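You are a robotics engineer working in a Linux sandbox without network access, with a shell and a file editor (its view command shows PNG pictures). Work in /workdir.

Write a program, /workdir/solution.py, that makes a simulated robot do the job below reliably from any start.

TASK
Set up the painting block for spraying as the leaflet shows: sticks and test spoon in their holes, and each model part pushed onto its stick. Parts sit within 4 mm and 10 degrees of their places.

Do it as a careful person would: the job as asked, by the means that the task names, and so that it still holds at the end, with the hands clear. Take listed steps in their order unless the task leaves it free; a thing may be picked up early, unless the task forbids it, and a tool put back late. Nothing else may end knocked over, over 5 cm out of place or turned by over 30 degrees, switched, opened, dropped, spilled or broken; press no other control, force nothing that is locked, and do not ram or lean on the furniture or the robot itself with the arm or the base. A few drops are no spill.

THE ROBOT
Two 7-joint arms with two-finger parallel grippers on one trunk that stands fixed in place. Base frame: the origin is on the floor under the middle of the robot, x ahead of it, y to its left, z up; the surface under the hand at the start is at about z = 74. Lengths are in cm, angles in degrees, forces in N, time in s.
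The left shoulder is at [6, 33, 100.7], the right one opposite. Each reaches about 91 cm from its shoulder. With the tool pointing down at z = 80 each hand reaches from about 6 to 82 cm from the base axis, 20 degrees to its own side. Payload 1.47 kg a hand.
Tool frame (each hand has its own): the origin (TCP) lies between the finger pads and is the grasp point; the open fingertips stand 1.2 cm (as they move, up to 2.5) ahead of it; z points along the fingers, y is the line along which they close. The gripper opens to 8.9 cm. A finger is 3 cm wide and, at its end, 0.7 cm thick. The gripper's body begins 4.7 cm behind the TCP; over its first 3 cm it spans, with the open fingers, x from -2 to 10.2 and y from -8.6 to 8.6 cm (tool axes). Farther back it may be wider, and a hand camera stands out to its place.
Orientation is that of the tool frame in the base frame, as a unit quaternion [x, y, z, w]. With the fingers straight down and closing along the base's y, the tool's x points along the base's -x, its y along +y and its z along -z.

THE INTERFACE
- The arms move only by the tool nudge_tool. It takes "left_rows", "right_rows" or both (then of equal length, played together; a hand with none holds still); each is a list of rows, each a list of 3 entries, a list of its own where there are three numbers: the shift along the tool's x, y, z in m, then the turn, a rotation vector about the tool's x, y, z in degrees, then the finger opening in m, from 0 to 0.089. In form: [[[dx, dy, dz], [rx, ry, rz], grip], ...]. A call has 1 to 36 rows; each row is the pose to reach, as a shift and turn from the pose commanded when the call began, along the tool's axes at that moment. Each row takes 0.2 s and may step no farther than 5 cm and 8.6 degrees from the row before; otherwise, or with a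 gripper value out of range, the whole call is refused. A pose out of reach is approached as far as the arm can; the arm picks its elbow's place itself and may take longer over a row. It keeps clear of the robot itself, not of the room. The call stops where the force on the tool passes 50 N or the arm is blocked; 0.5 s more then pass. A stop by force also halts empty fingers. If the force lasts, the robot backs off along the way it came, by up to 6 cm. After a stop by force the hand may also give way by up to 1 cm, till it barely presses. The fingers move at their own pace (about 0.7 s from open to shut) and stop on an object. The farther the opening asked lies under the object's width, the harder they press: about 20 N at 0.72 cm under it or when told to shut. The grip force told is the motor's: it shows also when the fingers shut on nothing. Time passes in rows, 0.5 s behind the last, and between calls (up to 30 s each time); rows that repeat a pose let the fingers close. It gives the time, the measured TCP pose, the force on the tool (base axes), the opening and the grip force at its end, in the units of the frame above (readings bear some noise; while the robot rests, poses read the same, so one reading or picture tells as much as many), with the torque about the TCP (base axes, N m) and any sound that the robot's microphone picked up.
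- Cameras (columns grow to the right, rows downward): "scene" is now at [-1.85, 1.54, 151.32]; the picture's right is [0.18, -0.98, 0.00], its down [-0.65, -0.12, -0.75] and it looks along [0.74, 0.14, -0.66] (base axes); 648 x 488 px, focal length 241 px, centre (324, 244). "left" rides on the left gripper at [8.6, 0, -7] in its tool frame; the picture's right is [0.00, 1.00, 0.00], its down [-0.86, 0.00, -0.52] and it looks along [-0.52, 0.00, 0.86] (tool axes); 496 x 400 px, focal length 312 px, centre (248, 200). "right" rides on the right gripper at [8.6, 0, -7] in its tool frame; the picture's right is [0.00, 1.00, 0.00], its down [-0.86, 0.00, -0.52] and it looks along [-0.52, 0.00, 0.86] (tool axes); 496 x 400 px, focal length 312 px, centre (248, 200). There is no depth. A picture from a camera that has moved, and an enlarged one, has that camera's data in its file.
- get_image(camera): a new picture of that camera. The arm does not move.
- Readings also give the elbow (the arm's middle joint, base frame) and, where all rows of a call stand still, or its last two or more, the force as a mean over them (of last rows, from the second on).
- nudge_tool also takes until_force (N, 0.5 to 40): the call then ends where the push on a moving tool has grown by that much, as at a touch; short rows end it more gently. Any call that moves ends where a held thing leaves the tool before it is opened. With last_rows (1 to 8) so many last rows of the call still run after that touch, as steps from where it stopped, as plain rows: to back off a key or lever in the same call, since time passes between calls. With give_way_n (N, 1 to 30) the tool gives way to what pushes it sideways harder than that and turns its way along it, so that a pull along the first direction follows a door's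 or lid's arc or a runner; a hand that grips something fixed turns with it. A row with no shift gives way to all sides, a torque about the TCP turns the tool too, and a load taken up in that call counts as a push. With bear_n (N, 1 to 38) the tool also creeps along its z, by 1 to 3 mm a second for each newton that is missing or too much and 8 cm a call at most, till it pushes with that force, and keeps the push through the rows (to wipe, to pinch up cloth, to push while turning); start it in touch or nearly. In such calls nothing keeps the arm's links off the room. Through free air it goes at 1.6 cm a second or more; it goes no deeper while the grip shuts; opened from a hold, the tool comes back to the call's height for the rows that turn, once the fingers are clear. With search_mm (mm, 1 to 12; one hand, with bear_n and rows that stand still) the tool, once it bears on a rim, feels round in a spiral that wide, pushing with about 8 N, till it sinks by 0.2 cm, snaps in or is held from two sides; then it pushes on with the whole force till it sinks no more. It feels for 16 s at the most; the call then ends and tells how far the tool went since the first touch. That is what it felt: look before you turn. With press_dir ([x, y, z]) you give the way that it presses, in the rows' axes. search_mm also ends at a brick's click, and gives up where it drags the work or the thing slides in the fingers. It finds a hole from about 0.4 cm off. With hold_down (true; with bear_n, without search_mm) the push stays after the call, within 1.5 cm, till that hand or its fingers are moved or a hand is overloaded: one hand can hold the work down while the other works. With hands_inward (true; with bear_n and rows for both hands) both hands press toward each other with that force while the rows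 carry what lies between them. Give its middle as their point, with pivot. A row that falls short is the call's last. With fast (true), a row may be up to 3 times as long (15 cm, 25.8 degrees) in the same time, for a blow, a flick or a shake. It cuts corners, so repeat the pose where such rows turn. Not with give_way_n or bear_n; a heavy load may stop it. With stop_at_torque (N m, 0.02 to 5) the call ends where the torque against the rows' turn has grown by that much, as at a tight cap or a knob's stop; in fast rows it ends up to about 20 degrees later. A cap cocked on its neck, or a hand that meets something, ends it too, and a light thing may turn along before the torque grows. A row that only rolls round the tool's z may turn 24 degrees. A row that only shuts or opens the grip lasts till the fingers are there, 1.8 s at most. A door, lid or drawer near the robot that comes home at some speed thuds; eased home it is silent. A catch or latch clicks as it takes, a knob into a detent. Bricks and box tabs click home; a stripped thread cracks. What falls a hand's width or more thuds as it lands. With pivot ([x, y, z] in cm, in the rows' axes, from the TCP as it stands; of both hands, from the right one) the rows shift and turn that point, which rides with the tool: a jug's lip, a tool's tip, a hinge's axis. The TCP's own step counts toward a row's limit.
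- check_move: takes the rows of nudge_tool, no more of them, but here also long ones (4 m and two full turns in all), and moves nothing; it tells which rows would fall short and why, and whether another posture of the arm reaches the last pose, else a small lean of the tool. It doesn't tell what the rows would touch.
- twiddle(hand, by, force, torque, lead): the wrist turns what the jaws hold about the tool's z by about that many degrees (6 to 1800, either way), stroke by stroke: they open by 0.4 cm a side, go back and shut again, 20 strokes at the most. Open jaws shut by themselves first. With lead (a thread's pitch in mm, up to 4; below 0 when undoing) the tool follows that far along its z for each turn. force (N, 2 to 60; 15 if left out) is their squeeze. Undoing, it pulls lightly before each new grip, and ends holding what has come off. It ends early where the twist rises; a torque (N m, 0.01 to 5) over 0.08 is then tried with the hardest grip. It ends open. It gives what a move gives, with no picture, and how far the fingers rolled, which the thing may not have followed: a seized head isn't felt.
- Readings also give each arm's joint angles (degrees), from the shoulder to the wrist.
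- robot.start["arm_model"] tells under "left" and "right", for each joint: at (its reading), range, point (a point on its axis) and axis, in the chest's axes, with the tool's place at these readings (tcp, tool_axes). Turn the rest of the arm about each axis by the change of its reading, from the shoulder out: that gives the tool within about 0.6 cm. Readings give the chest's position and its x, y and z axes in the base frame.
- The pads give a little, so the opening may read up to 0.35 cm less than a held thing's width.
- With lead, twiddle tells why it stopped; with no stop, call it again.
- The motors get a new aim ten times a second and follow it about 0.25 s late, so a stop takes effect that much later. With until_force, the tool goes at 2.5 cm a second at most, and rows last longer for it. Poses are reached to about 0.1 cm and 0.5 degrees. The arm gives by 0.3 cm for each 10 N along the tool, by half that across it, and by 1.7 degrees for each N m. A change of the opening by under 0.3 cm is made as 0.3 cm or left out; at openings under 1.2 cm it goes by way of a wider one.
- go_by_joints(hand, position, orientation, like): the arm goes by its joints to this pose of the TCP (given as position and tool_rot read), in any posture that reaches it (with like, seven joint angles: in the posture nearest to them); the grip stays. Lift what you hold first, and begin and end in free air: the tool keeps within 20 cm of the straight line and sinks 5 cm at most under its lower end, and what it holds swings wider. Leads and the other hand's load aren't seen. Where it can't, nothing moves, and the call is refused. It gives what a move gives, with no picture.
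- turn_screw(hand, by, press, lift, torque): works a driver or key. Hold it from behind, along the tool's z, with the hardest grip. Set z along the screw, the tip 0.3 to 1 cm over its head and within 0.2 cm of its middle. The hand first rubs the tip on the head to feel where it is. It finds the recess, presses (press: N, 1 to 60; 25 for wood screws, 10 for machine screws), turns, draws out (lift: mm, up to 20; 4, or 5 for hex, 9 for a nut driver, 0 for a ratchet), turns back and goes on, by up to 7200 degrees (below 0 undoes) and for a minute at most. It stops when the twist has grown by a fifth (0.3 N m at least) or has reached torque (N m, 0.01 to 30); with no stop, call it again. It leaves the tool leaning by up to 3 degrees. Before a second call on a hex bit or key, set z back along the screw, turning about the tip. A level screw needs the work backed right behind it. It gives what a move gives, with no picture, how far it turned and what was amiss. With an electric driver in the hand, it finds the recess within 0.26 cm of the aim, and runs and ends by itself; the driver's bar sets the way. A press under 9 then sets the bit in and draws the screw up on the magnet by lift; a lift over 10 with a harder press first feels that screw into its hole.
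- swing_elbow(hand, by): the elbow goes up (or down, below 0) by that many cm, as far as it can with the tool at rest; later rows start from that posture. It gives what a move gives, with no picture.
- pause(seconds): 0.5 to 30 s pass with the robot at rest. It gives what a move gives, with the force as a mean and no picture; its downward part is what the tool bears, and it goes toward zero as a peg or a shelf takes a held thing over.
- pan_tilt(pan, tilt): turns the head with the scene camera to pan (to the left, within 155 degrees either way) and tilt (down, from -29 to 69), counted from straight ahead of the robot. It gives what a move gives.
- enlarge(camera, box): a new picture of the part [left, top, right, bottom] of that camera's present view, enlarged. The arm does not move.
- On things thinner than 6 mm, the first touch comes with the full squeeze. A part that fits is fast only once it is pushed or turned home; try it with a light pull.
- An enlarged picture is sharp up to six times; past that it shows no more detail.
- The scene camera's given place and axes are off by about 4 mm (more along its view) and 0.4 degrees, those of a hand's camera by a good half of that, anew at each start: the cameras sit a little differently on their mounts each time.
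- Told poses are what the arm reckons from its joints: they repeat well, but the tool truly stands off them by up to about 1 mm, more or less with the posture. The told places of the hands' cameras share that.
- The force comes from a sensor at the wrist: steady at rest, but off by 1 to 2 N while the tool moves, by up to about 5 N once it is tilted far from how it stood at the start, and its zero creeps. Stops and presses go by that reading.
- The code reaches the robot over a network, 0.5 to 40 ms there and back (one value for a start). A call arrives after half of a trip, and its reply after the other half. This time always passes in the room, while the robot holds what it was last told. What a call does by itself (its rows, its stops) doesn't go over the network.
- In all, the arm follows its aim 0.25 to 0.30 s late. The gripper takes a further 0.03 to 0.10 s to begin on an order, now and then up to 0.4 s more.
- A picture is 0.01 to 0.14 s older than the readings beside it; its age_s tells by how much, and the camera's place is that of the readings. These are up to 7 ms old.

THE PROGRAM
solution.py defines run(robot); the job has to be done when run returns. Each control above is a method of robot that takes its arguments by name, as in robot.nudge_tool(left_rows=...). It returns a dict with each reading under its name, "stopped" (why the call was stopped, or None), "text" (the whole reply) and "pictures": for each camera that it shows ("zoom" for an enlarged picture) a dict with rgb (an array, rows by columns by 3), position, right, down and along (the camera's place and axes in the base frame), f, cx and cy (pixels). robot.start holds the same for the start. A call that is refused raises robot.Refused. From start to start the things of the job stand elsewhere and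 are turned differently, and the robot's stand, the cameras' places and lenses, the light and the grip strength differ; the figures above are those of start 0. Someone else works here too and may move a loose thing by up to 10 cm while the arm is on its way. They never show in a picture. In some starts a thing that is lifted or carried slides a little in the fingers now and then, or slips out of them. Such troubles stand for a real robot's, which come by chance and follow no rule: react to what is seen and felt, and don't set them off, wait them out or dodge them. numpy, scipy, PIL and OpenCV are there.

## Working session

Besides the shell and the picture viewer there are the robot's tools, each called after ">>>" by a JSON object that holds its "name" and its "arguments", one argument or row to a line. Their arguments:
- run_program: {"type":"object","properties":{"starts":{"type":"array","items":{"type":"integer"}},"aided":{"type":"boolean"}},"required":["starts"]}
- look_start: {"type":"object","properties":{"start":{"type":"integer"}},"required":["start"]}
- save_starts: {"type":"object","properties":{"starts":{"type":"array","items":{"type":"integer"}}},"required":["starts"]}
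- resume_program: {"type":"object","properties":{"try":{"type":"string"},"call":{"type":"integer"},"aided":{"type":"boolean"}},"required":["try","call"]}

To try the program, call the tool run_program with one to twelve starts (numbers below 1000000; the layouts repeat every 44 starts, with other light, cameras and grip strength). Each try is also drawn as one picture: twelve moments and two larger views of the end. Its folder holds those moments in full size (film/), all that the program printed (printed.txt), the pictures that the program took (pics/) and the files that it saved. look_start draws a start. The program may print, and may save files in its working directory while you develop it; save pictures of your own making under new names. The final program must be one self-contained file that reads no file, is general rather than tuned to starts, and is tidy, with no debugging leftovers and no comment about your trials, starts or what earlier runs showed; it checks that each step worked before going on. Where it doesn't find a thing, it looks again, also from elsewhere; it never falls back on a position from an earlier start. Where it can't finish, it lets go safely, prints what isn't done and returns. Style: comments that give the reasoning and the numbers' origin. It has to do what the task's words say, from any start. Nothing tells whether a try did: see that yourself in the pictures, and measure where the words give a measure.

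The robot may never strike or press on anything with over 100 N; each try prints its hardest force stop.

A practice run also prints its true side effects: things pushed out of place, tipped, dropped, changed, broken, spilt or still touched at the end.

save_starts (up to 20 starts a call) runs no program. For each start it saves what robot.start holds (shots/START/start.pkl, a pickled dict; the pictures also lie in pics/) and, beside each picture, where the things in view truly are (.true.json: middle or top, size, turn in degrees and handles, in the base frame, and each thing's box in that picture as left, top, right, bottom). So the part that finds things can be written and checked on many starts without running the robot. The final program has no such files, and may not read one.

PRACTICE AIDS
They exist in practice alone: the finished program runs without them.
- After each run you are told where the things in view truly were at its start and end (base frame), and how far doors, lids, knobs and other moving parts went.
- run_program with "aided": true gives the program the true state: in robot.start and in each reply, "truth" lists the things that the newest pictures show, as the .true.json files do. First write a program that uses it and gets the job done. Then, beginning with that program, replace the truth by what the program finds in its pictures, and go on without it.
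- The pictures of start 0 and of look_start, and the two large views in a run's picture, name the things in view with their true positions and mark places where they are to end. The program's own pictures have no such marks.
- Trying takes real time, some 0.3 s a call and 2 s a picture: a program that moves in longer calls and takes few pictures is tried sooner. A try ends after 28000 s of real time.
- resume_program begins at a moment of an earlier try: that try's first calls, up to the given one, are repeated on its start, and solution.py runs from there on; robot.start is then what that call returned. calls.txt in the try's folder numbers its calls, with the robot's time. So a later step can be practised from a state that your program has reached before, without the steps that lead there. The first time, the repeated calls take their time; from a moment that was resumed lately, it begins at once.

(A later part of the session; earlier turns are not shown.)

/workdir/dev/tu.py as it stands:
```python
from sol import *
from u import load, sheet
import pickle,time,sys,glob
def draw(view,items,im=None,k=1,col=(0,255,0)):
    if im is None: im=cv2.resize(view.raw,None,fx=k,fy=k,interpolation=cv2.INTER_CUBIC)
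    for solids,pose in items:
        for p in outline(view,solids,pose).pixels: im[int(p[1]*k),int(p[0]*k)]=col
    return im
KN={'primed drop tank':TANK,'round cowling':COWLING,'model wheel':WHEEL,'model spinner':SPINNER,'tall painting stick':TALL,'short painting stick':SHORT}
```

```bash
cd /workdir; cat dev/src/70_job.py; cat dev/wrap.py; cat dev/lg.py
```

```text
# ------------------------------------------------------------------- the job

SEEN = .45  # a true match scores 0.6 to 0.85, bare table or another thing mostly under 0.4


class Thing:
    def __init__(self, kind, pose):
        self.kind, self.pose = kind, pose


class Slot:
    """A place that the leaflet shows: in a hole of the block, or on the stick of the slot `under`."""

    def __init__(self, kind, hole, under=None):
        self.kind, self.hole, self.under = kind, hole, under
        self.thing = None

    def __str__(self):
        return f'{self.kind.name} at {self.hole} on the block'


def leaflet_slots():
    """Steps 2 to 6 of the leaflet, in its order."""
    tall = [Slot(TALL, hole) for hole in RED_HOLES]
    short = [Slot(SHORT, hole) for hole in YELLOW_HOLES]
    return (tall + [Slot(kind, stick.hole, stick) for kind, stick in zip((TANK, COWLING) * 2, tall)]
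            + [Slot(SPOON, WHITE_HOLE)]
            + short + [Slot(kind, stick.hole, stick) for kind, stick in zip((WHEEL, SPINNER) * 2, short)])


class Job:
    def __init__(self, robot):
        self.robot = robot
        self.arms = [Arm(robot, 'right'), Arm(robot, 'left')]
        self.slots = leaflet_slots()
        self.things = []
        self.head_mount = np.eye(4)
        self.mat = self.block = self.stand = self.leaflet = None

    # What is where

    def loose(self, kind):
        placed = [slot.thing for slot in self.slots]
        return [thing for thing in self.things if thing.kind is kind and thing not in placed]

    def bodies(self, *without):
        held = [arm.load for arm in self.arms]
        return [(BLOCK[:2], self.block), (STAND[:1], self.stand)] + [
            (thing.kind.solids, thing.pose) for thing in self.things if thing not in (*without, *held)]

    def obstacles(self, *without):
        return columns(self.bodies(*without) + [leaflet_steps(self.leaflet)] + neighbouring_work(self.mat))

    def goal(self, slot):
        """The pose of a slot's thing. Tanks lie across the block, their tails away from the yellow row."""
        seat = self.block @ upright(*slot.hole, BLOCK_TOP - BLOCK_HOLE_DEPTH, 90 if slot.kind is TANK else 0)
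        if slot.under is None:
            return seat
        stick = slot.under.thing.pose if slot.under.thing else seat
        return shift(apply(stick, slot.under.kind.height * Z) - slot.kind.socket * Z - origin(seat)) @ seat

    def take_turn(self, arm):
        """One arm works at a time."""
        for other in self.arms:
            if other is not arm:
                other.park(self.obstacles())

    # Looking round

    def head_view(self, whole=None, point=None, span=None):
        return take_picture(self.robot, 'scene', self.head_mount, whole, point, span)

    def find_fixtures(self):
        """Finds mat, leaflet, block and stand with the head camera; returns the whole and a closer view."""
        for pan, tilt in ((10, 50), (25, 42), (-5, 56)):
            self.robot.pan_tilt(pan=pan, tilt=tilt)
            whole = self.head_view()
            mat = find_mat(whole)
            if mat is None:
                continue
            close = self.head_view(whole, mat + 2 * X + 2 * Z, 62)
            (block_score, block), (stand_score, stand) = find_block(close, mat), find_stand(close, mat)
            if min(block_score, stand_score) > SEEN:
                self.mat, self.block, self.stand, self.leaflet = mat, block, stand, find_leaflet(whole, mat)
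                return whole, close
        raise Trouble('the block and the stand of sticks are not to be seen')

    def calibrate(self, arm):
        """Looks at the block with the hand turned three ways, to learn how its camera really sits."""
        self.take_turn(arm)
        obstacles = self.obstacles()
        middle = origin(self.block) + BLOCK_TOP * Z
        poses, cost = map(np.concatenate, zip(*[arm.viewpoints(middle, far, obstacles) for far in (29, 38)]))
        if not len(poses):
            raise Trouble(f'the {arm.side} hand cannot get a look at the block')
        cost = cost + length(origin(poses) - middle) / 4
        shots = []
        arm.opening = WIDE
        for _ in range(3):
            arm.travel(poses[cost.argmin()], obstacles)
            shots.append((arm.look([]), arm.pose))
            cost = cost + 8 * ramp(length(rotvec(inverse(arm.pose) @ poses)), 120, 0)
        arm.mount, self.block = find_mount(shots, self.block)

    def prepare(self):
        for arm in self.arms:
            arm.park()
        _, close = self.find_fixtures()
        as_seen = self.block
        for arm in self.arms:
            self.calibrate(arm)
        # The hands have found the block to a mm, and that shows how far off the head camera is.
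        first = np.append(close.axes @ (origin(as_seen) - origin(self.block)), np.zeros(3))
        scenes = [(close, BLOCK, lambda state: as_told(close, state) @ self.block)]
        self.head_mount = inverse(motion(adjust(scenes, first, (.4, .4, .8, .4, .4, .4), .5)))
        self.take_turn(None)
        block = self.block
        self.find_fixtures()
        self.block = block
        self.things = [Thing(kind, self.stand @ upright(*at, STAND_TOP - STAND_HOLE_DEPTH))
                       for kind, at in STAND_HOLES]
        self.survey()

    def survey(self):
        """Finds the loose parts anew."""
        self.take_turn(None)
        self.things = [thing for thing in self.things
                       if thing.kind not in PARTS or thing not in self.loose(thing.kind)]
        view = self.head_view(self.head_view(), self.mat + 2 * X + 2 * Z, 62)
        view.hiding = self.bodies() + [(LEAFLET, self.leaflet)]
        xs, ys = self.mat[0] + np.array([-20, 32]), self.mat[1] + np.array([-35, 31])
        self.accept(find_loose(view, xs, ys, [(kind, np.eye(4)) for kind in PARTS]))

    def accept(self, found):
        for value, kind, pose in sorted(found, key=lambda item: -item[0]):
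            middle = apply(pose, kind.solids[0].middle)
            wanted = sum(slot.kind is kind for slot in self.slots) > sum(thing.kind is kind for thing in self.things)
            if value > .55 and wanted and all(beside(middle, column) > .5 for column in columns(self.bodies())):
                self.things.append(Thing(kind, pose))

    # Looking closely

    def locate(self, arm, thing, reach):
        """Refines a thing's pose with the hand camera; returns its score."""
        kind, pose = thing.kind, thing.pose
        middle = apply(pose, kind.height / 2 * Z)
        view = arm.look(self.bodies(thing), middle, 2 * (kind.solids[0].radius + reach) + 1)
        _, found = search(view, kind.solids, [pose], reach)
        if kind.socket is None:
            found = fit([view], kind.solids, found, (.5, .5, .04, 2, 2, 6), shift(origin(pose) + Z), pose)
        elif pose[2, 3] > TABLE + 5:
            found = fit([view], kind.solids, found, (.3, .3, .1, 3, 3, 15), None, pose)
        else:
            found = fit([view], kind.solids, found, ON_TABLE, None, shift((TABLE - pose[2, 3]) * Z) @ found)
        value = score(view, kind.solids, found)
        if value > .3:
            thing.pose = found
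        return value

    def check_grip(self, arm):
        """Measures how the held thing sits in the fingers."""
        kind, pose = arm.load.kind, arm.pose @ arm.grip
        view = arm.look([], apply(pose, kind.height / 2 * Z), 2 * kind.solids[0].radius + 1.5)
        view.hiding = view.hiding[:1]
        frame = upright(*apply(pose, kind.hold * Z), yaw_of(arm.pose @ turn(Z, 90)) - 90)
        pose = fit([view], kind.solids, pose, (.2, .04, .05, .6, 2, 1), frame)
        arm.grip = inverse(arm.pose) @ pose
        return score(view, kind.solids, pose)

    def check_target(self, arm, slot, close):
        """Measures the block and, for a part, the stick that takes it."""
        hole = apply(self.block, [*slot.hole, BLOCK_TOP])
        stick = slot.under and slot.under.thing
        if not close:
            view = arm.look(self.bodies()[1:])
            block = fit([view], BLOCK, self.block, (.3, .3, .05, 0, 0, 1))
            value = score(view, BLOCK, block)
            moved = block @ inverse(self.block)
            self.block = block
            for other in self.slots:
                if other.thing:
                    other.thing.pose = moved @ other.thing.pose
        if stick:
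            view = arm.look(self.bodies(stick), apply(stick.pose, .65 * stick.kind.height * Z), .75 * stick.kind.height)
            stick.pose = fit([view], stick.kind.solids, stick.pose, (.04, .04, .03, 1, 1, 0),
                             shift(hole - BLOCK_HOLE_DEPTH / 2 * Z), self.goal(slot.under), .25)
            value = score(view, stick.kind.solids, stick.pose)
        elif close:
            view = arm.look(self.bodies()[1:], hole, 6)
            self.block = fit([view], BLOCK[2:], self.block, (.1, .1, 0, 0, 0, 0), reach=.2)
            value = score(view, BLOCK[2:], self.block)
        return value

    def vantage(self, arm, pose, solids, target, hiding):
        """A pose over the work near the given one, from which the hand camera sees most of a target."""
        across = pose[:3, 1] * [1, 1, 0]
        steps = np.array([a * across + b * np.cross(across, Z) for a in (0, -5, 5, -8, 8) for b in (0, -4, 4)])
        poses = shift(steps) @ arm.overhead(pose)
        seen = np.array([outline(arm.camera(pose, hiding), solids, target).seen for pose in poses])
        cost = arm.effort(poses, arm.width, self.obstacles()) / 30 + length(steps) / 60 - seen
        return poses[cost.argmin()]

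    # Handling

    def pick(self, plan, thing):
        arm, kind = plan.arm, thing.kind
        self.take_turn(arm)
        tool = inverse(thing.pose) @ plan.pick
        arm.opening = plan.width + PICK_SLACK
        arm.travel(self.vantage(arm, plan.pick, kind.solids, thing.pose, self.bodies(thing)), self.obstacles())
        if self.locate(arm, thing, 1.6) < .3:
            raise Trouble(f'the {kind.name} is no longer where it was')
        arm.reach(arm.overhead(thing.pose @ tool))
        arm.reach(shift((kind.height - kind.floor + 1.2) * Z) @ thing.pose @ tool, 2.5)
        if self.locate(arm, thing, .6) < .3:
            raise Trouble(f'the {kind.name} is no longer where it was')
        arm.reach(thing.pose @ tool, .4, until_force=6)
        arm.set_fingers(0)
        if abs(arm.width - plan.width) > .38:
            raise Trouble(f'the fingers closed to {arm.width} cm instead of on the {kind.name}')
        arm.load, arm.grip = thing, inverse(tool)
        arm.reach(shift(STRAIGHT_LIFT * thing.pose[:3, 2]) @ arm.pose, 1.0)

    def mount(self, plan, slot):
        arm, thing = plan.arm, plan.arm.load
        stick = slot.under and slot.under.thing
        spin = turn(Z, yaw_of(inverse(self.goal(slot)) @ plan.place @ arm.grip) if slot.kind.round else 0)
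        depth = slot.kind.socket or BLOCK_HOLE_DEPTH

        def tool(height):
            return shift(height * Z) @ self.goal(slot) @ spin @ inverse(arm.grip)

        if stick:
            target = stick.kind.solids, stick.pose
        else:
            target = [rod(1.5, BLOCK_TOP, BLOCK_TOP + .1, None, slot.hole)], self.block
        arm.travel(self.vantage(arm, tool(0), *target, self.bodies(stick)), self.obstacles())
        self.check_target(arm, slot, False)
        if self.check_grip(arm) < .25 or arm.width < plan.width - .4:
            raise Trouble(f'the {slot.kind.name} has left the fingers')
        arm.reach(arm.overhead(tool(0)))
        for attempt in range(3):
            arm.reach(tool(depth + .8), 2.0)
            self.check_target(arm, slot, True)
            self.check_grip(arm)
            arm.reach(tool(depth + .3), .3)
            arm.line(tool(-1.0), .15, until_force=5)
            short = (arm.pose @ arm.grip)[2, 3] - self.goal(slot)[2, 3]
            if short < depth / 2:
                break
        else:
            raise Trouble(f'the {slot.kind.name} stops {short:.1f} cm short of its place')
        arm.line(shift(max(arm.force[2] - 1, 0) / 14 * Z) @ arm.pose, .15)
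        thing.pose = arm.pose @ arm.grip
        arm.load, slot.thing = None, thing
        arm.set_fingers(plan.width + RELEASE_SLACK)
        arm.reach(shift(STRAIGHT_LIFT * Z) @ arm.pose, 1.0)
        arm.rise()
        self.locate(arm, thing, .5)

    def best_plan(self, slot):
        plans = [(plan_move(self.arms, slot.kind, thing.pose, self.goal(slot), self.obstacles(thing, slot.under and slot.under.thing)), thing)
                 for thing in self.loose(slot.kind)[:2]]
        return min(plans, key=lambda item: item[0].cost, default=(NO_PLAN, None))

    def fill(self, slot):
        plan, thing = self.best_plan(slot)
        if plan.arm is None:
            raise Trouble(f'no hand can bring a {slot.kind.name} to its place')
        self.pick(plan, thing)
        self.mount(plan, slot)

    def work(self):
        self.prepare()
        for slot in self.slots:
            for attempt in range(2):
                try:
                    if not slot.thing and (slot.under is None or slot.under.thing):
                        self.fill(slot)
                except Trouble as trouble:
                    print(f'{slot}: {trouble}')
                    for arm in self.arms:
                        if arm.load:
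                            self.things.remove(arm.load)
                            arm.load = None
                            arm.set_fingers(arm.width + 1)
                    self.survey()


def run(robot):
    Job(robot).work()


# ======================= development wrapper
import pickle as _pk, time as _tm, traceback as _tb
np.set_printoptions(precision=2, suppress=True, linewidth=220)
_S = dict(n=0, pic=0, truth=[], t=0, log=[], view=None, all={})
_NAMES = {'tall stick': 'tall', 'short stick': 'short', 'test spoon': 'spoon', 'drop tank': 'tank', 'cowling': 'cowling', 'wheel': 'wheel', 'spinner': 'spinner'}
_print = print
def print(*a): _print('[%d %.0fs]' % (_S['n'], _S['t']), *a)
class _Spy:
    def __init__(s, r): s.r = r; s.start = r.start; s.Refused = r.Refused
    def __getattr__(s, name):
        def call(**kw):
            _S['n'] += 1
            try: r = getattr(s.r, name)(**kw)
            except s.r.Refused as e:
                print('REFUSED', name, e); raise
            if name in ('get_image', 'enlarge'): _S['pic'] += 1; _S['truth'] = r.get('truth') or []
            else:
                ex = [l for l in r['text'].split('\n') if l and not l.startswith(('left_', 'right_', 'time_s', 'chest', 'head pan', 'left joints', 'right joints'))]
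                h = 'left' if 'left_rows' in kw or kw.get('hand') == 'left' else 'right'
                _S['log'].append(dict(tag='move', n=_S['n'], name=name, h=h, kw=kw, r={k: v for k, v in r.items() if k.startswith(h) or k in ('stopped', 'time_s')}, ex=ex))
                ex = [l for l in ex if 'has grown' not in l and 'touch' not in l[:40]]
                if ex: print('   >>', name, ' | '.join(ex)[:300], 'F', r.get(h + '_force'), 'w', r.get(h + '_gripper_width'))
            _S['t'] = r.get('time_s', _S['t'])
            return r
        return call
_take = take_picture
def take_picture(*a, **k):
    v = _take(*a, **k); v.index = _S['pic'] - 1; _S['view'] = v; return v
def _dump(v): return dict(index=v.index, pose=v.pose, f=v.f, centre=v.centre, hiding=[([s.points for s in S], p) for S, p in v.hiding])
def _true(kind, pose):
    c = apply(pose, kind.height / 2 * Z); ts = [t for t in _S['truth'] if _NAMES[kind.name] in t['name']]
    if not ts: return ''
    t = min(ts, key=lambda t: length(c - t['centre']))
    return 'err %s tilt %.1f/%s%s' % (c - t['centre'], lean_of(pose), t['tilt'], '' if kind.round else ' yaw %.1f' % wrap(yaw_of(pose) - t['yaw']))
_fit = fit
def fit(views, solids, pose, spread, frame=None, prior=None, reach=.3):
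    out = _fit(views, solids, pose, spread, frame, prior, reach)
    who = _tb.extract_stack(limit=2)[0].name
    if who != 'find_loose' and hasattr(views[0], 'index'):
        _S['log'].append(dict(tag='fit', who=who, n=_S['n'], views=[_dump(v) for v in views], solids=[(s.points, s.tone) for s in solids], pose=pose, spread=spread, frame=frame, prior=prior, reach=reach, out=out, truth=_S['truth']))
    return out
def _after(cls, name, say):
    f = getattr(cls, name)
    def g(self, *a, **k):
        old = {arm: arm.grip for arm in getattr(self, 'arms', [])}
        r = f(self, *a, **k); _S['old'] = old; say(self, r, *a); return r
    setattr(cls, name, g)
def _before(cls, name, say):
    f = getattr(cls, name)
    def g(self, *a, **k):
        say(self, *a); return f(self, *a, **k)
    setattr(cls, name, g)
def _blk(j):
    ts = [t for t in _S['truth'] if t['name'] == 'painting block']
    return 'block %s %.2f' % (origin(j.block), yaw_of(j.block)) + (' true %s %s' % (ts[0]['centre'][:2], ts[0]['yaw']) if ts else '')
_after(Job, 'calibrate', lambda j, r, arm: print('mount', arm.side, origin(arm.mount), rotvec(arm.mount), 'told', origin(inverse(arm.pose) @ _S['view'].pose), _blk(j)))
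_after(Job, 'survey', lambda j, r, *a: print('survey', [(t.kind.name[:7], *np.round(origin(t.pose)[:2], 1).tolist(), round(lean_of(t.pose))) for t in j.things if t in j.loose(t.kind) and (t.kind.socket or lean_of(t.pose) > 20)]))
_after(Job, 'locate', lambda j, r, arm, th, *a: print('  locate', th.kind.name, '%.2f' % r, _true(th.kind, th.pose)))
def _sg(j, r, arm, *a):
    d = arm.grip @ inverse(_S['old'][arm]); print('  grip %.2f' % (r or 0), 'w', arm.width, 'd', origin(arm.grip) - origin(_S['old'][arm]), rotvec(d), _true(arm.load.kind, arm.pose @ arm.grip))
_after(Job, 'check_grip', _sg)
_after(Job, 'check_target', lambda j, r, arm, slot, *a: print('  target %.2f' % (r or 0), origin(j.goal(slot)), _true(slot.under.kind, slot.under.thing.pose) if slot.under else _blk(j)))
_before(Job, 'pick', lambda j, plan, th: print('PICK', th.kind.name, origin(th.pose), plan.arm.side, 'cost %.1f tilt %.0f w %.1f' % (plan.cost, np.degrees(np.arcsin(-plan.pick[2, 0])), plan.width)))
_line = Arm.line
def _ln(self, target, pace=ROW_SHIFT, until_force=None):
    r = _line(self, target, pace, until_force)
    if until_force and (r or self.load): print('  touch', r, 'left', origin(self.pose) - origin(target), 'F', self.force, 'load z %.2f' % (self.pose @ self.grip)[2, 3] if self.load else '')
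    return r
Arm.line = _ln
_run = run
def run(robot):
    t = _tm.time(); c = _tm.process_time()
    try: _run(_Spy(robot))
    except Exception: _print(_tb.format_exc())
    _pk.dump(_S['log'], open('log.pkl', 'wb'))
    _print(('.' * 50 + '\n') * 0 + 'real %.0f cpu %.0f calls %d pics %d' % (_tm.time() - t, _tm.process_time() - c, _S['n'], _S['pic']))
from tu import *
_cache={}
def S(points,tone=None):
    k=(points.tobytes(),tone)
    if k not in _cache: _cache[k]=Solid(points,tone)
    return _cache[k]
class Run:
    def __init__(s,name):
        s.d=glob.glob(f'/workdir/runs/{name}')[0]; s.log=pickle.load(open(s.d+'/log.pkl','rb'))
        s.pics=sorted([f for f in glob.glob(s.d+'/pics/*.png') if '/000_' not in f],key=lambda f:int(f.split('/')[-1].split('_')[0]))
        s.fits=[e for e in s.log if e['tag']=='fit']; s.moves=[e for e in s.log if e['tag']=='move']
    def view(s,d):
        return View(cv2.imread(s.pics[d['index']])[...,::-1].copy(),d['pose'],d['f'],d['centre'],[([S(p) for p in P],pose) for P,pose in d['hiding']])
    def solids(s,e): return [S(*a) for a in e['solids']]
    def show(s,e,out=None):
        v=s.view(e['views'][0]); im=v.raw.copy()
        for col,pose in (((255,0,255),e['pose']),((0,255,0),e['out'] if out is None else out)):
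            for p in outline(v,s.solids(e),pose).pixels: cv2.circle(im,(int(p[0]),int(p[1])),1,col,-1)
        cv2.putText(im,'%d %s'%(e['n'],e['who']),(4,14),0,.5,(0,255,255),1); return im
if __name__=='__main__':
    ims=[]
    for a in sys.argv[1:]:
        if '_' in a: r=Run(a)
        else: ims+=[r.show(e) for e in r.fits if e['n']==int(a)][-1:]
    sheet(ims,4)
```

View /workdir/start0/pics/000_scene.png

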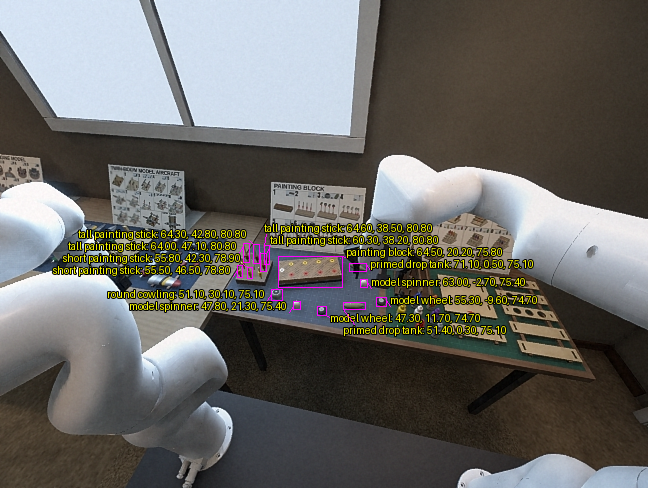

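```bash
cd /workdir; grep -v "changed by as much" runs/012_start12/printed.txt | cut -c1-200 | head -230
```

```text
[15 32s] mount right [0.2  0.15 0.04] [-0.01 -0.05  0.24] told [ 8.59 -0.02 -6.92] block [55.26 11.65 73.95] 66.35 true [55.3, 11.6] 66.0
[26 60s] mount left [-0.06  0.27 -0.78] [-0.33 -0.05  0.  ] told [ 8.57  0.05 -6.93] block [55.41 11.72 74.02] 66.41 true [55.3, 11.6] 66.0
[33 68s] survey [('wheel', 76.6, -12.5, 0), ('drop ta', 66.6, -11.9, 0), ('drop ta', 54.3, -9.5, 0), ('wheel', 41.7, 5.7, 0), ('spinner', 68.1, 38.4, 0), ('cowling', 49.5, -20.3, 0), ('spinner', 72.2,
[33 68s] PICK tall stick [63.28 29.47 74.6 ] left cost 1.0 tilt -5 w 0.6
[36 90s]   locate tall stick 0.87 err [0.12 0.11 0.05] tilt 1.7/2
[39 92s]   locate tall stick 0.86 err [0.13 0.09 0.05] tilt 1.9/2
[46 106s]   target 0.81 [48.66  3.71 74.85] block [55.41 11.67 74.05] 66.39 true [55.3, 11.6] 66.0
[47 106s]   grip 0.73 w 0.6 d [-0.26 -0.06 -0.03] [ 0.24 -0.46  0.01] err [ 0.05  0.14 -0.11] tilt 0.8/1
[50 109s]   target 0.02 [48.62  3.72 74.85] block [55.37 11.68 74.05] 66.39 true [55.3, 11.6] 66.0
[51 109s]   grip 0.70 w 0.6 d [ 0.07  0.01 -0.  ] [-0.28  1.25 -0.02] err [ 0.15  0.22 -0.06] tilt 1.3/0
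[53 116s]   touch True left [-0.    0.01  0.88] F [ 0.2  0.3 -0.1] load z 74.72
[58 120s]   locate tall stick 0.84 err [ 0.09  0.13 -0.03] tilt 0.6/1
[58 120s] PICK tall stick [59.08 29.36 74.6 ] left cost 0.1 tilt 0 w 0.6
[61 130s]   locate tall stick 0.86 err [0.14 0.1  0.05] tilt 1.9/2
[64 134s]   locate tall stick 0.83 err [0.13 0.1  0.05] tilt 1.9/2
[71 149s]   target 0.79 [50.96  9.03 74.85] block [55.39 11.67 74.05] 66.39 true [55.3, 11.6] 66.0
[72 149s]   grip 0.71 w 0.6 d [-0.13 -0.03  0.  ] [ 0.03 -0.14  0.01] err [ 0.07  0.05 -0.  ] tilt 0.4/0
[75 152s]   target 0.00 [50.91  9.03 74.85] block [55.34 11.67 74.05] 66.39 true [55.3, 11.6] 66.0
[76 152s]   grip 0.70 w 0.6 d [ 0.07 -0.01  0.  ] [-0.04  0.57  0.  ] err [0.12 0.12 0.07] tilt 0.6/0
[78 159s]   touch True left [0.04 0.05 0.99] F [0.1 0.1 0.2] load z 74.84
[83 163s]   locate tall stick 0.81 err [0.06 0.04 0.08] tilt 1.3/1
[83 163s] PICK tall stick [63.05 37.87 74.6 ] left cost 0.0 tilt -0 w 0.6
[85 168s]   locate tall stick 0.83 err [0.02 0.07 0.04] tilt 2.7/2
[88 170s]   locate tall stick 0.83 err [0.03 0.09 0.04] tilt 2.6/2
[94 180s]   target 0.78 [53.29 14.33 74.85] block [55.4  11.66 74.05] 66.39 true [55.3, 11.6] 66.0
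[95 180s]   grip 0.73 w 0.6 d [-0.03 -0.06  0.  ] [-0.    0.14  0.01] err [ 0.09  0.1  -0.02] tilt 0.3/0
[98 183s]   target 0.00 [53.3  14.33 74.85] block [55.41 11.66 74.05] 66.39 true [55.3, 11.6] 66.0
[99 183s]   grip 0.72 w 0.6 d [-0.06  0.02  0.  ] [ 0.03 -0.01 -0.01] err [ 0.1   0.07 -0.06] tilt 0.0/0
[101 190s]   touch True left [ 0.01 -0.03  0.91] F [ 0.1  0.1 -0.1] load z 74.76
[106 194s]   locate tall stick 0.83 err [0.07 0.12 0.01] tilt 0.4/0
[106 194s] PICK tall stick [63.17 33.67 74.6 ] left cost 0.0 tilt -0 w 0.6
[108 199s]   locate tall stick 0.82 err [0.08 0.06 0.05] tilt 2.2/2
[111 201s]   locate tall stick 0.80 err [0.08 0.07 0.04] tilt 2.4/2
[117 213s]   target 0.79 [55.59 19.66 74.86] block [55.38 11.68 74.06] 66.41 true [55.3, 11.6] 66.0
[118 213s]   grip 0.68 w 0.6 d [-0.25 -0.02  0.  ] [ 0.43 -1.06  0.01] err [ 0.    0.12 -0.01] tilt 1.3/1
[121 216s]   target 0.00 [55.57 19.64 74.86] block [55.35 11.66 74.06] 66.41 true [55.3, 11.6] 66.0
[122 216s]   grip 0.72 w 0.6 d [-0.02 -0.03  0.  ] [ 0.09  0.3  -0.01] err [0.02 0.02 0.02] tilt 0.6/2
[124 223s]   touch True left [0.07 0.03 0.9 ] F [0.1 0.  0.2] load z 74.76
[129 227s]   locate tall stick 0.79 err [0.1  0.06 0.  ] tilt 0.7/2
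[129 227s] PICK drop tank [54.32 -9.47 74.  ] left cost 0.0 tilt -0 w 2.3
[131 230s]   locate drop tank 0.80 err [0.06 0.1  0.01] tilt 0.0/0 yaw -0.2
[134 233s]   locate drop tank 0.78 err [0.05 0.04 0.03] tilt 0.0/0 yaw -0.1
[141 244s]   target 0.82 [48.52  3.5  85.7 ] err [0.08 0.02 0.1 ] tilt 1.2/1
[142 244s]   grip 0.77 w 2.31 d [ 0.21 -0.01 -0.07] [-0.03  0.47 -0.11] err [0.18 0.01 0.16] tilt 0.5/0 yaw 0.5
[145 246s]   target 0.83 [48.47  3.53 85.7 ] err [0.05 0.02 0.1 ] tilt 1.2/1
[146 246s]   grip 0.75 w 2.31 d [ 0.04 -0.01 -0.06] [0.04 0.78 0.19] err [ 0.21 -0.07  0.15] tilt 1.0/0 yaw 0.4
[148 251s]   touch True left [ 0.09 -0.09  1.27] F [ 0.3 -0.4  0.1] load z 85.97
[152 254s]   locate drop tank 0.77 err [ 0.29 -0.01  0.3 ] tilt 1.7/4 yaw -0.2
[152 254s] PICK cowling [ 62.28 -18.48  74.  ] right cost 0.5 tilt 5 w 3.9
[156 268s]   locate cowling 0.77 err [12.8   1.84  0.07] tilt 0.0/0
[159 270s]   locate cowling 0.77 err [12.8   1.83  0.09] tilt 0.0/0
[166 280s]   target 0.77 [51.16  8.92 85.66] err [-0.01 -0.06  0.01] tilt 1.5/1
[167 280s]   grip 0.72 w 3.8 d [ 0.09  0.02 -0.14] [-0.12  0.91  0.2 ] err [ 2.29 29.55 16.08] tilt 1.2/0
[170 282s]   target 0.78 [51.11  8.93 85.66] err [-0.04 -0.04  0.01] tilt 1.4/1
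[171 282s]   grip 0.73 w 3.8 d [ 0.15  0.   -0.07] [-0.04  1.01  0.17] err [ 2.19 29.57 14.31] tilt 1.2/0
[173 287s]   touch True left [ 0.04 -0.05  1.32] F [-0.7  0.6  1.1] load z 85.98
[177 290s]   locate cowling 0.80 err [ 2.06 29.41 12.18] tilt 2.9/0
[177 290s] PICK drop tank [ 66.58 -11.87  74.  ] right cost 0.8 tilt 0 w 2.3
[179 293s]   locate drop tank 0.80 err [-0.07 -0.05  0.01] tilt 0.0/0 yaw 0.5
[182 295s]   locate drop tank 0.78 err [-0.08 -0.04  0.02] tilt 0.0/0 yaw 0.3
[190 309s]   target 0.56 [53.51 14.3  85.63] err [0.1  0.02 0.03] tilt 1.9/0
[191 309s]   grip 0.66 w 2.31 d [0.05 0.04 0.  ] [ 0.03 -1.25  0.03] err [-0.04  0.07  0.04] tilt 1.4/0 yaw -0.6
[194 312s]   target 0.83 [53.16 14.3  85.63] err [-0.03  0.02  0.03] tilt 0.2/0
[195 312s]   grip 0.70 w 2.31 d [-0.01 -0.03 -0.02] [-0.1  -0.26 -0.14] err [ 0.01  0.05 -0.02] tilt 0.4/1 yaw 0.3
[197 317s]   touch True left [0.03 0.12 1.19] F [-0.5  0.8  1.5] load z 85.82
[201 320s]   locate drop tank 0.81 err [-0.    0.05  0.05] tilt 1.1/2 yaw 0.4
[201 320s] PICK cowling [ 49.46 -20.35  74.  ] left cost 3.5 tilt 10 w 3.9
[207 338s]   locate cowling 0.79 err [0.16 0.05 0.07] tilt 0.0/0
[210 341s]   locate cowling 0.77 err [0.11 0.02 0.11] tilt 0.0/0
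[218 356s]   target 0.78 [55.81 19.75 85.72] err [-0.    0.01  0.07] tilt 1.1/2
[219 356s]   grip 0.64 w 3.77 d [ 0.2   0.01 -0.26] [0.26 2.27 0.03] err [-0.07 -0.11  0.33] tilt 2.4/0
[222 358s]   target 0.82 [55.78 19.69 85.72] err [-0.02 -0.02  0.07] tilt 1.0/2
[223 358s]   grip 0.65 w 3.77 d [ 0.2  -0.02 -0.13] [-0.02  0.08 -0.02] err [-0.17 -0.36  0.39] tilt 0.2/2
[225 361s]   touch True left [0.02 0.04 2.95] F [ 0.4 -0.2  1.3] load z 87.66
[227 362s]   target 0.80 [55.79 19.77 85.72] err [0.07 0.02 0.07] tilt 1.1/2
[228 362s]   grip 0.65 w 3.77 d [ 0.01 -0.04 -0.09] [0.02 0.23 0.02] err [-0.1  -0.39  0.39] tilt 0.2/3
[230 365s]   touch True left [-0.01 -0.04  3.03] F [0.2 0.  0.8] load z 87.75
[232 366s]   target 0.85 [55.68 19.75 85.72] err [0.02 0.01 0.07] tilt 0.7/2
[233 366s]   grip 0.65 w 3.77 d [ 0.    0.01 -0.04] [ 0.01 -0.07 -0.06] err [-0.19 -0.36  0.41] tilt 0.5/3
[235 368s]   touch True left [ 0.08 -0.05  3.06] F [0.2 0.1 1.2] load z 87.77
[235 368s] cowling at (7.4, 3.0) on the block: the cowling stops 2.1 cm short of its place
[241 377s] survey [('wheel', 76.5, -12.5, 0), ('wheel', 41.7, 5.7, 0), ('spinner', 46.5, -10.1, 0), ('spinner', 72.2, -3.2, 0)]
[241 377s] cowling at (7.4, 3.0) on the block: no hand can bring a cowling to its place
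[243 377s] survey [('wheel', 76.6, -12.5, 0), ('wheel', 41.7, 5.7, 0), ('spinner', 72.2, -3.2, 0), ('spinner', 46.5, -10.1, 0)]
[243 377s] PICK test spoon [58.97 33.56 74.6 ] left cost 0.5 tilt -0 w 0.5
[245 407s]   locate test spoon 0.50 
[248 409s]   locate test spoon 0.54 
[255 424s]   target 0.82 [59.91 22.03 74.82] block [55.42 11.76 74.02] 66.39 true [55.3, 11.6] 66.0
[256 424s]   grip 0.69 w 0.65 d [ 0.17  0.12 -0.  ] [-0.57 -0.22  0.49] 
[259 426s]   target 0.16 [59.9  21.96 74.82] block [55.41 11.7  74.02] 66.39 true [55.3, 11.6] 66.0
[260 426s]   grip 0.65 w 0.65 d [-0.02  0.01 -0.01] [ 0.12 -0.85  0.28] 
[262 433s]   touch True left [0.05 0.03 1.03] F [ 0.5 -0.1  0.2] load z 74.85
[267 438s]   locate test spoon 0.56 
[267 438s] PICK short stick [54.88 29.24 74.6 ] left cost 1.6 tilt 5 w 0.6
[269 455s]   locate short stick 0.89 err [0.12 0.08 0.05] tilt 2.3/2
[272 457s]   locate short stick 0.83 err [0.1  0.11 0.04] tilt 2.5/2
[278 467s]   target 0.83 [54.18  1.32 74.86] block [55.43 11.68 74.06] 66.42 true [55.3, 11.6] 66.0
[279 467s]   grip 0.80 w 0.6 d [ 0.09 -0.02  0.  ] [ 0.21  0.31 -0.02] err [ 0.04  0.06 -0.03] tilt 0.7/1
[282 470s]   target 0.00 [54.17  1.27 74.86] block [55.42 11.63 74.06] 66.42 true [55.3, 11.6] 66.0
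[283 470s]   grip 0.69 w 0.6 d [-0.03 -0.    0.01] [ 0.1  -0.04 -0.01] err [ 0.06  0.08 -0.09] tilt 0.3/1
[285 477s]   touch True left [-0.04  0.02  0.89] F [ 0.2  0.  -0.3] load z 74.75
[290 481s]   locate short stick 0.79 err [ 0.15  0.06 -0.  ] tilt 0.1/0
[290 481s] PICK short stick [54.77 33.44 74.6 ] left cost 0.7 tilt 16 w 0.6
[292 490s]   locate short stick 0.79 err [0.1  0.06 0.05] tilt 1.8/2
[295 492s]   locate short stick 0.84 err [0.13 0.11 0.05] tilt 1.8/2
[301 504s]   target 0.86 [56.52  6.58 74.84] block [55.45 11.63 74.04] 66.43 true [55.3, 11.6] 66.0
[302 504s]   grip 0.79 w 0.6 d [ 0.04 -0.02 -0.01] [-0.01  0.32 -0.02] err [ 0.09 -0.02  0.05] tilt 0.6/1
[305 506s]   target 0.03 [56.5   6.6  74.84] block [55.43 11.65 74.04] 66.43 true [55.3, 11.6] 66.0
[306 506s]   grip 0.70 w 0.6 d [ 0.01 -0.04  0.01] [-0.02  0.08 -0.02] err [0.09 0.04 0.09] tilt 0.2/0
[308 513s]   touch True left [ 0.   -0.01  0.95] F [0.5 0.3 0. ] load z 74.79
[313 518s]   locate short stick 0.77 err [0.06 0.1  0.04] tilt 0.4/0
[313 518s] PICK short stick [58.85 37.75 74.6 ] left cost 1.4 tilt 5 w 0.6
[315 531s]   locate short stick 0.84 err [0.12 0.11 0.04] tilt 3.5/3
[318 534s]   locate short stick 0.80 err [0.08 0.11 0.04] tilt 3.7/3
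[324 543s]   target 0.84 [58.83 11.95 74.84] block [55.44 11.69 74.04] 66.40 true [55.3, 11.6] 66.0
[325 543s]   grip 0.71 w 0.6 d [ 0.13 -0.07 -0.02] [-0.1   1.35  0.05] err [0.02 0.07 0.03] tilt 1.8/1
[328 545s]   target 0.02 [58.83 11.91 74.84] block [55.44 11.64 74.04] 66.40 true [55.3, 11.6] 66.0
[329 545s]   grip 0.68 w 0.6 d [0.03 0.06 0.01] [-0.29 -0.49  0.03] err [0.16 0.05 0.06] tilt 0.7/1
[331 552s]   touch True left [ 0.01 -0.    1.  ] F [ 0.3 -0.2  0.1] load z 74.84
[336 556s]   locate short stick 0.80 err [0.11 0.04 0.08] tilt 0.7/0
[336 556s] PICK short stick [54.66 37.64 74.6 ] left cost 0.4 tilt 5 w 0.6
[338 562s]   locate short stick 0.81 err [0.02 0.06 0.05] tilt 3.1/4
[341 564s]   locate short stick 0.81 err [0.03 0.06 0.04] tilt 3.3/4
[347 575s]   target 0.79 [61.19 17.25 74.83] block [55.48 11.67 74.03] 66.43 true [55.3, 11.6] 66.0
[348 575s]   grip 0.76 w 0.6 d [ 0.29 -0.03 -0.03] [-0.21  2.16  0.  ] err [0.12 0.1  0.12] tilt 2.3/1
[351 578s]   target 0.11 [61.13 17.24 74.83] block [55.42 11.66 74.03] 66.43 true [55.3, 11.6] 66.0
[352 578s]   grip 0.70 w 0.6 d [-0.09 -0.01  0.03] [-0.11 -1.27 -0.02] err [0.17 0.08 0.11] tilt 1.4/2
[354 585s]   touch True left [ 0.02 -0.03  1.01] F [0.2 0.  0.1] load z 74.83
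[359 589s]   locate short stick 0.79 err [0.15 0.05 0.08] tilt 0.3/0
[359 589s] PICK wheel [ 76.56 -12.53  74.  ] right cost 2.4 tilt 16 w 3.4
[364 607s]   locate wheel 0.74 err [-0.04  0.06  0.06] tilt 0.0/0
[367 610s]   locate wheel 0.67 err [-0.04  0.03  0.05] tilt 0.0/0
[375 624s]   target 0.76 [54.03  1.24 82.2 ] err [ 0.03 -0.07  0.05] tilt 0.1/0
[376 624s]   grip 0.65 w 3.35 d [ 0.14  0.06 -0.15] [ 0.16 -0.3  -0.1 ] err [-0.02 -0.09  0.11] tilt 0.3/1
[379 626s]   target 0.74 [53.98  1.24 82.2 ] err [-0.   -0.06  0.05] tilt 0.2/0
[380 626s]   grip 0.71 w 3.35 d [ 0.07  0.02 -0.05] [ 0.12  0.31 -0.09] err [ 0.07 -0.1   0.13] tilt 0.4/1
[382 629s]   touch True left [0.   0.03 2.19] F [-0.3  0.9  1.4] load z 83.39
[384 630s]   target 0.74 [53.99  1.26 82.2 ] err [ 0.   -0.05  0.05] tilt 0.2/0
[385 630s]   grip 0.70 w 3.35 d [-0.03 -0.04 -0.04] [ 0.    0.03 -0.07] err [ 0.09 -0.1   0.1 ] tilt 0.3/0
[387 633s]   touch True left [-0.02  0.1   2.25] F [-0.6  0.8  1.5] load z 83.45
[389 634s]   target 0.72 [53.92  1.19 82.2 ] err [-0.04  0.    0.05] tilt 0.6/0
[390 634s]   grip 0.73 w 3.35 d [ 0.03  0.04 -0.01] [ 0.14  0.12 -0.04] err [ 0.07 -0.13  0.15] tilt 0.3/1
[392 638s]   touch True left [0.11 0.02 1.04] F [-0.6  0.9  1.8] load z 82.24
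[397 642s]   locate wheel 0.83 err [-0.02 -0.07  0.14] tilt 2.6/1
[397 642s] PICK spinner [ 46.51 -10.07  74.  ] right cost 0.6 tilt 5 w 2.6
[399 648s]   locate spinner 0.79 err [-0.09 -0.02  0.01] tilt 0.0/0
[402 651s]   locate spinner 0.04 err [1.91 5.18 0.01] tilt 0.0/0
[402 651s] spinner at (-4.2, -3.0) on the block: the spinner is no longer where it was
[407 657s] survey [('wheel', 41.7, 5.7, 0), ('spinner', 44.0, -16.9, 0), ('spinner', 72.2, -3.2, 0)]
[407 657s] PICK spinner [ 43.99 -16.87  74.  ] right cost 1.1 tilt 5 w 2.6
[409 677s]   locate spinner 0.83 err [ 0.08 -0.    0.01] tilt 0.0/0
[412 679s]   locate spinner 0.85 err [0.03 0.04 0.04] tilt 0.0/0
[419 690s]   target 0.81 [56.29  6.56 81.68] err [-0.02 -0.04  0.03] tilt 0.1/0
[420 690s]   grip 0.17 w 2.6 d [ 0.01  0.02 -0.09] [-0.03  2.1   0.02] err [ 0.02 -0.05  0.05] tilt 2.5/0
[420 690s] spinner at (-4.2, -3.0) on the block: the spinner has left the fingers
[424 696s] survey [('spinner', 72.2, -3.2, 0), ('wheel', 41.7, 5.7, 0), ('spinner', 81.8, -6.4, 0)]
[424 696s] PICK wheel [41.71  5.69 74.  ] left cost 6.7 tilt 24 w 3.4
[428 722s]   locate wheel 0.77 err [0.04 0.09 0.07] tilt 0.0/0
[431 725s]   locate wheel 0.58 err [0.09 0.1  0.09] tilt 0.0/0
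[439 738s]   target 0.77 [58.73 11.97 82.19] err [0.07 0.06 0.04] tilt 0.5/0
[440 738s]   grip 0.65 w 3.41 d [ 0.3  -0.01 -0.16] [-0.15 -0.48  0.04] err [ 0.23 -0.01  0.16] tilt 0.3/1
[443 740s]   target 0.78 [58.74 11.95 82.19] err [0.08 0.05 0.04] tilt 0.4/0
[444 740s]   grip 0.68 w 3.41 d [-0.01  0.01 -0.02] [-0.14  0.13  0.  ] err [ 0.27 -0.06  0.2 ] tilt 0.4/1
[446 743s]   touch True left [-0.    0.    2.24] F [0.1 0.  0.9] load z 83.43
[448 744s]   target 0.75 [58.71 11.96 82.19] err [0.06 0.06 0.04] tilt 0.7/0
[449 744s]   grip 0.67 w 3.41 d [ 0.01 -0.01 -0.07] [-0.07  0.06 -0.01] err [ 0.22 -0.03  0.21] tilt 0.3/1
[451 747s]   touch True left [0.06 0.   2.29] F [ 0.3 -0.1  0.8] load z 83.49
[453 748s]   target 0.75 [58.76 11.97 82.19] err [0.09 0.06 0.04] tilt 0.4/0
[454 748s]   grip 0.68 w 3.41 d [ 0.04 -0.04 -0.  ] [-0.05  0.19 -0.05] err [ 0.27 -0.03  0.24] tilt 0.5/1
[456 750s]   touch True left [-0.02  0.02  2.28] F [0.  0.  0.6] load z 83.47
[456 750s] wheel at (1.6, -3.0) on the block: the wheel stops 1.3 cm short of its place
[462 760s] survey [('spinner', 72.2, -3.2, 0), ('spinner', 80.3, 33.7, 0)]
[462 760s] wheel at (1.6, -3.0) on the block: no hand can bring a wheel to its place
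[464 760s] survey [('spinner', 72.2, -3.2, 0), ('spinner', 81.8, -6.4, 0)]
[464 760s] PICK spinner [72.21 -3.16 74.  ] left cost 1.9 tilt -15 w 2.6
[467 792s]   locate spinner 0.81 err [ 0.1  -0.02  0.01] tilt 0.0/0
[470 795s]   locate spinner 0.76 err [0.09 0.02 0.03] tilt 0.0/0
[477 805s]   target 0.74 [61.14 17.3  81.71] err [0.11 0.07 0.06] tilt 0.6/0
[478 805s]   grip 0.14 w 2.52 d [ 0.04 -0.06 -0.01] [ 0.05  1.8  -0.08] err [0.04 0.06 0.06] tilt 2.1/1
[478 805s] spinner at (7.4, -3.0) on the block: the spinner has left the fingers
[482 811s] survey [('spinner', 72.2, 18.0, 0), ('spinner', 81.8, -6.4, 0)]
[482 811s] PICK spinner [72.21 17.98 74.  ] left cost 0.9 tilt -0 w 2.6
[485 831s]   locate spinner 0.81 err [0.06 0.1  0.02] tilt 0.0/0
[488 833s]   locate spinner 0.80 err [0.03 0.08 0.04] tilt 0.0/0
[495 845s]   target 0.81 [61.08 17.26 81.71] err [0.09 0.06 0.06] tilt 0.1/0
[496 845s]   grip 0.26 w 2.55 d [ 0.2   0.01 -0.06] [-0.02  3.35 -0.  ] err [ 0.06  0.05 -0.  ] tilt 3.3/0
[499 847s]   target 0.72 [61.11 17.23 81.71] err [0.1  0.04 0.06] tilt 0.2/0
[500 847s]   grip 0.16 w 2.55 d [ 0.06  0.02 -0.  ] [-0.11  0.6  -0.03] err [ 0.15 -0.07  0.11] tilt 0.8/3
[502 850s]   touch True left [-0.01  0.03  2.62] F [ 0.5 -0.2  0.8] load z 83.33
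[504 851s]   target 0.77 [61.11 17.23 81.71] err [0.1  0.04 0.06] tilt 0.2/0
[505 851s]   grip 0.15 w 2.55 d [-0.01  0.01 -0.01] [-0.04  0.69 -0.06] err [ 0.1  -0.07  0.03] tilt 0.2/5
[507 856s]   touch True left [0.06 0.02 1.14] F [ 0.9 -0.3  1.1] load z 81.85
[512 861s]   locate spinner 0.76 err [0.12 0.07 0.12] tilt 2.0/1
real 1150 cpu 197 calls 512 pics 169
```

```bash
cd /workdir; cat dev/tu.py dev/u.py dev/t7.py; ls runs; ls runs/012_start12
```

```text
from sol import *
from u import load, sheet
import pickle,time,sys,glob
def draw(view,items,im=None,k=1,col=(0,255,0)):
    if im is None: im=cv2.resize(view.raw,None,fx=k,fy=k,interpolation=cv2.INTER_CUBIC)
    for solids,pose in items:
        for p in outline(view,solids,pose).pixels: im[int(p[1]*k),int(p[0]*k)]=col
    return im
KN={'primed drop tank':TANK,'round cowling':COWLING,'model wheel':WHEEL,'model spinner':SPINNER,'tall painting stick':TALL,'short painting stick':SHORT}
import json, glob, numpy as np, cv2, sys
np.set_printoptions(precision=2, suppress=True, linewidth=200)
def load(f):
    d={k:np.array(v) if isinstance(v,list) else v for k,v in json.load(open(f[:-4]+'.json')).items()}
    d['rgb']=cv2.imread(f)[...,::-1].copy(); return d
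def proj(pic, P):
    d = np.asarray(P, float) - pic['position']
    z = d @ pic['along']
    return np.stack([pic['cx'] + pic['f'] * (d @ pic['right']) / z, pic['cy'] + pic['f'] * (d @ pic['down']) / z], -1)
def plane(pic,o,a,b,ar,br,res,grid=1):
    """a right, b up"""
    o,a,b=map(np.array,(o,a,b))
    A,Bv=np.meshgrid(np.arange(ar[0],ar[1],1/res),np.arange(br[1],br[0],-1/res))
    uv=proj(pic,o+A[...,None]*a+Bv[...,None]*b).astype(np.float32)
    im=cv2.remap(pic['rgb'],uv[...,0]-.5,uv[...,1]-.5,cv2.INTER_CUBIC)
    if grid:
        g=im.copy()
        for x in np.arange(np.ceil(ar[0]/grid)*grid,ar[1],grid):
            u=int(round((x-ar[0])*res)); cv2.line(g,(u,0),(u,9999),(0,255,0),1)
        for y in np.arange(np.ceil(br[0]/grid)*grid,br[1],grid):
            v=int(round((br[1]-y)*res)); cv2.line(g,(0,v),(9999,v),(0,255,0),1)
        im=cv2.addWeighted(im,.75,g,.25,0)
        for x in np.arange(np.ceil(ar[0]/grid)*grid,ar[1],grid): cv2.putText(im,'%g'%x,(int((x-ar[0])*res)-4,10),0,.35,(255,255,0),1)
        for y in np.arange(np.ceil(br[0]/grid)*grid,br[1],grid): cv2.putText(im,'%g'%y,(0,int((br[1]-y)*res)+4),0,.35,(255,255,0),1)
    return im
def sheet(ims,cols,out='/tmp/m.png'):
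    h=max(i.shape[0] for i in ims);w=max(i.shape[1] for i in ims)
    rows=(len(ims)+cols-1)//cols; M=np.zeros((h*rows,w*cols,3),np.uint8)
    for k,i in enumerate(ims): M[k//cols*h:k//cols*h+i.shape[0],k%cols*w:k%cols*w+i.shape[1]]=i
    cv2.imwrite(out,M[...,::-1])
from tu import *
import json
class R: pass
def truth(s):
    out={}
    for f in glob.glob(f'../shots/{s}/pics/*.true.json'):
        j=json.load(open(f))
        for t in (j if isinstance(j,list) else j.get('things',[])): out[(t['name'],tuple(t['centre']))]=t
    o=[]
    for t in out.values():
        if all(length(np.array(t['centre'])-u['centre'])>1 for u in o): o.append(t)
    return o
for s in map(int,sys.argv[1:]):
    r=R(); r.start=pickle.load(open(f'../shots/{s}/start.pkl','rb')); arms=[Arm(r,'left'),Arm(r,'right')]
    tr=truth(s); full=View.of(r.start['pictures']['scene']); mat=find_mat(full)
    tb=[x for x in tr if x['name']=='painting block']
    if mat is None or not tb: print(s,'no mat/block'); continue
    tb=tb[0]; lf=find_leaflet(full,mat)
    B=upright(*tb['centre'][:2],TABLE,tb['yaw'])
    things=[(KN[t['name']],upright(*t['centre'][:2],t['foot_top_z'][0],t['yaw'])) for t in tr if t['name'] in KN]
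    fixed=[(BLOCK[:2],B),leaflet_steps(lf)]+neighbouring_work(mat)
    def at(h,z,yaw=0): return B@upright(*h,z,yaw)
    slots=[(TALL,at(h,.8)) for h in RED_HOLES]+[(k,at(h,13.3-k.socket,90)) for k,h in zip((TANK,COWLING)*2,RED_HOLES)]+[(SPOON,at(WHITE_HOLE,.8))]+[(SHORT,at(h,.8)) for h in YELLOW_HOLES]+[(k,at(h,9.3-k.socket)) for k,h in zip((WHEEL,SPINNER)*2,YELLOW_HOLES)]
    st=[p for k,p in things if k in (TALL,SHORT)]
    if len(st)==8: things.append((SPOON,upright(*np.mean([origin(p) for p in st],0),yaw_of(st[0]))))
    done=[]; out=[]; t0=time.time()
    for k,g in slots:
        c=[i for i,(k2,p) in enumerate(things) if k2 is k]
        if c:
            k,p=things.pop(c[0]); ob=columns(fixed+[(a.solids,b) for a,b in things+done])
            pl=plan_move(arms,k,p,g,ob)
            out.append('%s:%s'%(k.name[:2]+k.name[-1],'%.0f%s%.0f'%(pl.cost,pl.arm.side[0],np.degrees(np.arcsin(-pl.pick[2,0]))) if pl.arm else 'NONE(%.0f,%.0f,%.0f)'%(p[0,3],p[1,3],yaw_of(p))))
        done.append((k,g))
    print(s,*out,'t%.0f'%(time.time()-t0),flush=True)
002_start1
003_start5
004_start5
005_start2
006_start2
007_start2
008_start2
009_start2
010_start2
011_start0
011_start1
011_start10
011_start11
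011_start13
011_start3
011_start6
011_start7
012_start12
012_start4
calls.txt
film
film.png
log.pkl
pics
printed.txt
solution.py
```

```bash
cd /workdir/dev; OMP_NUM_THREADS=1 python3 lg.py 012_start12 210 219 223 171 367 376 431 440 412 420 488 496
```

```text
(no output)
```

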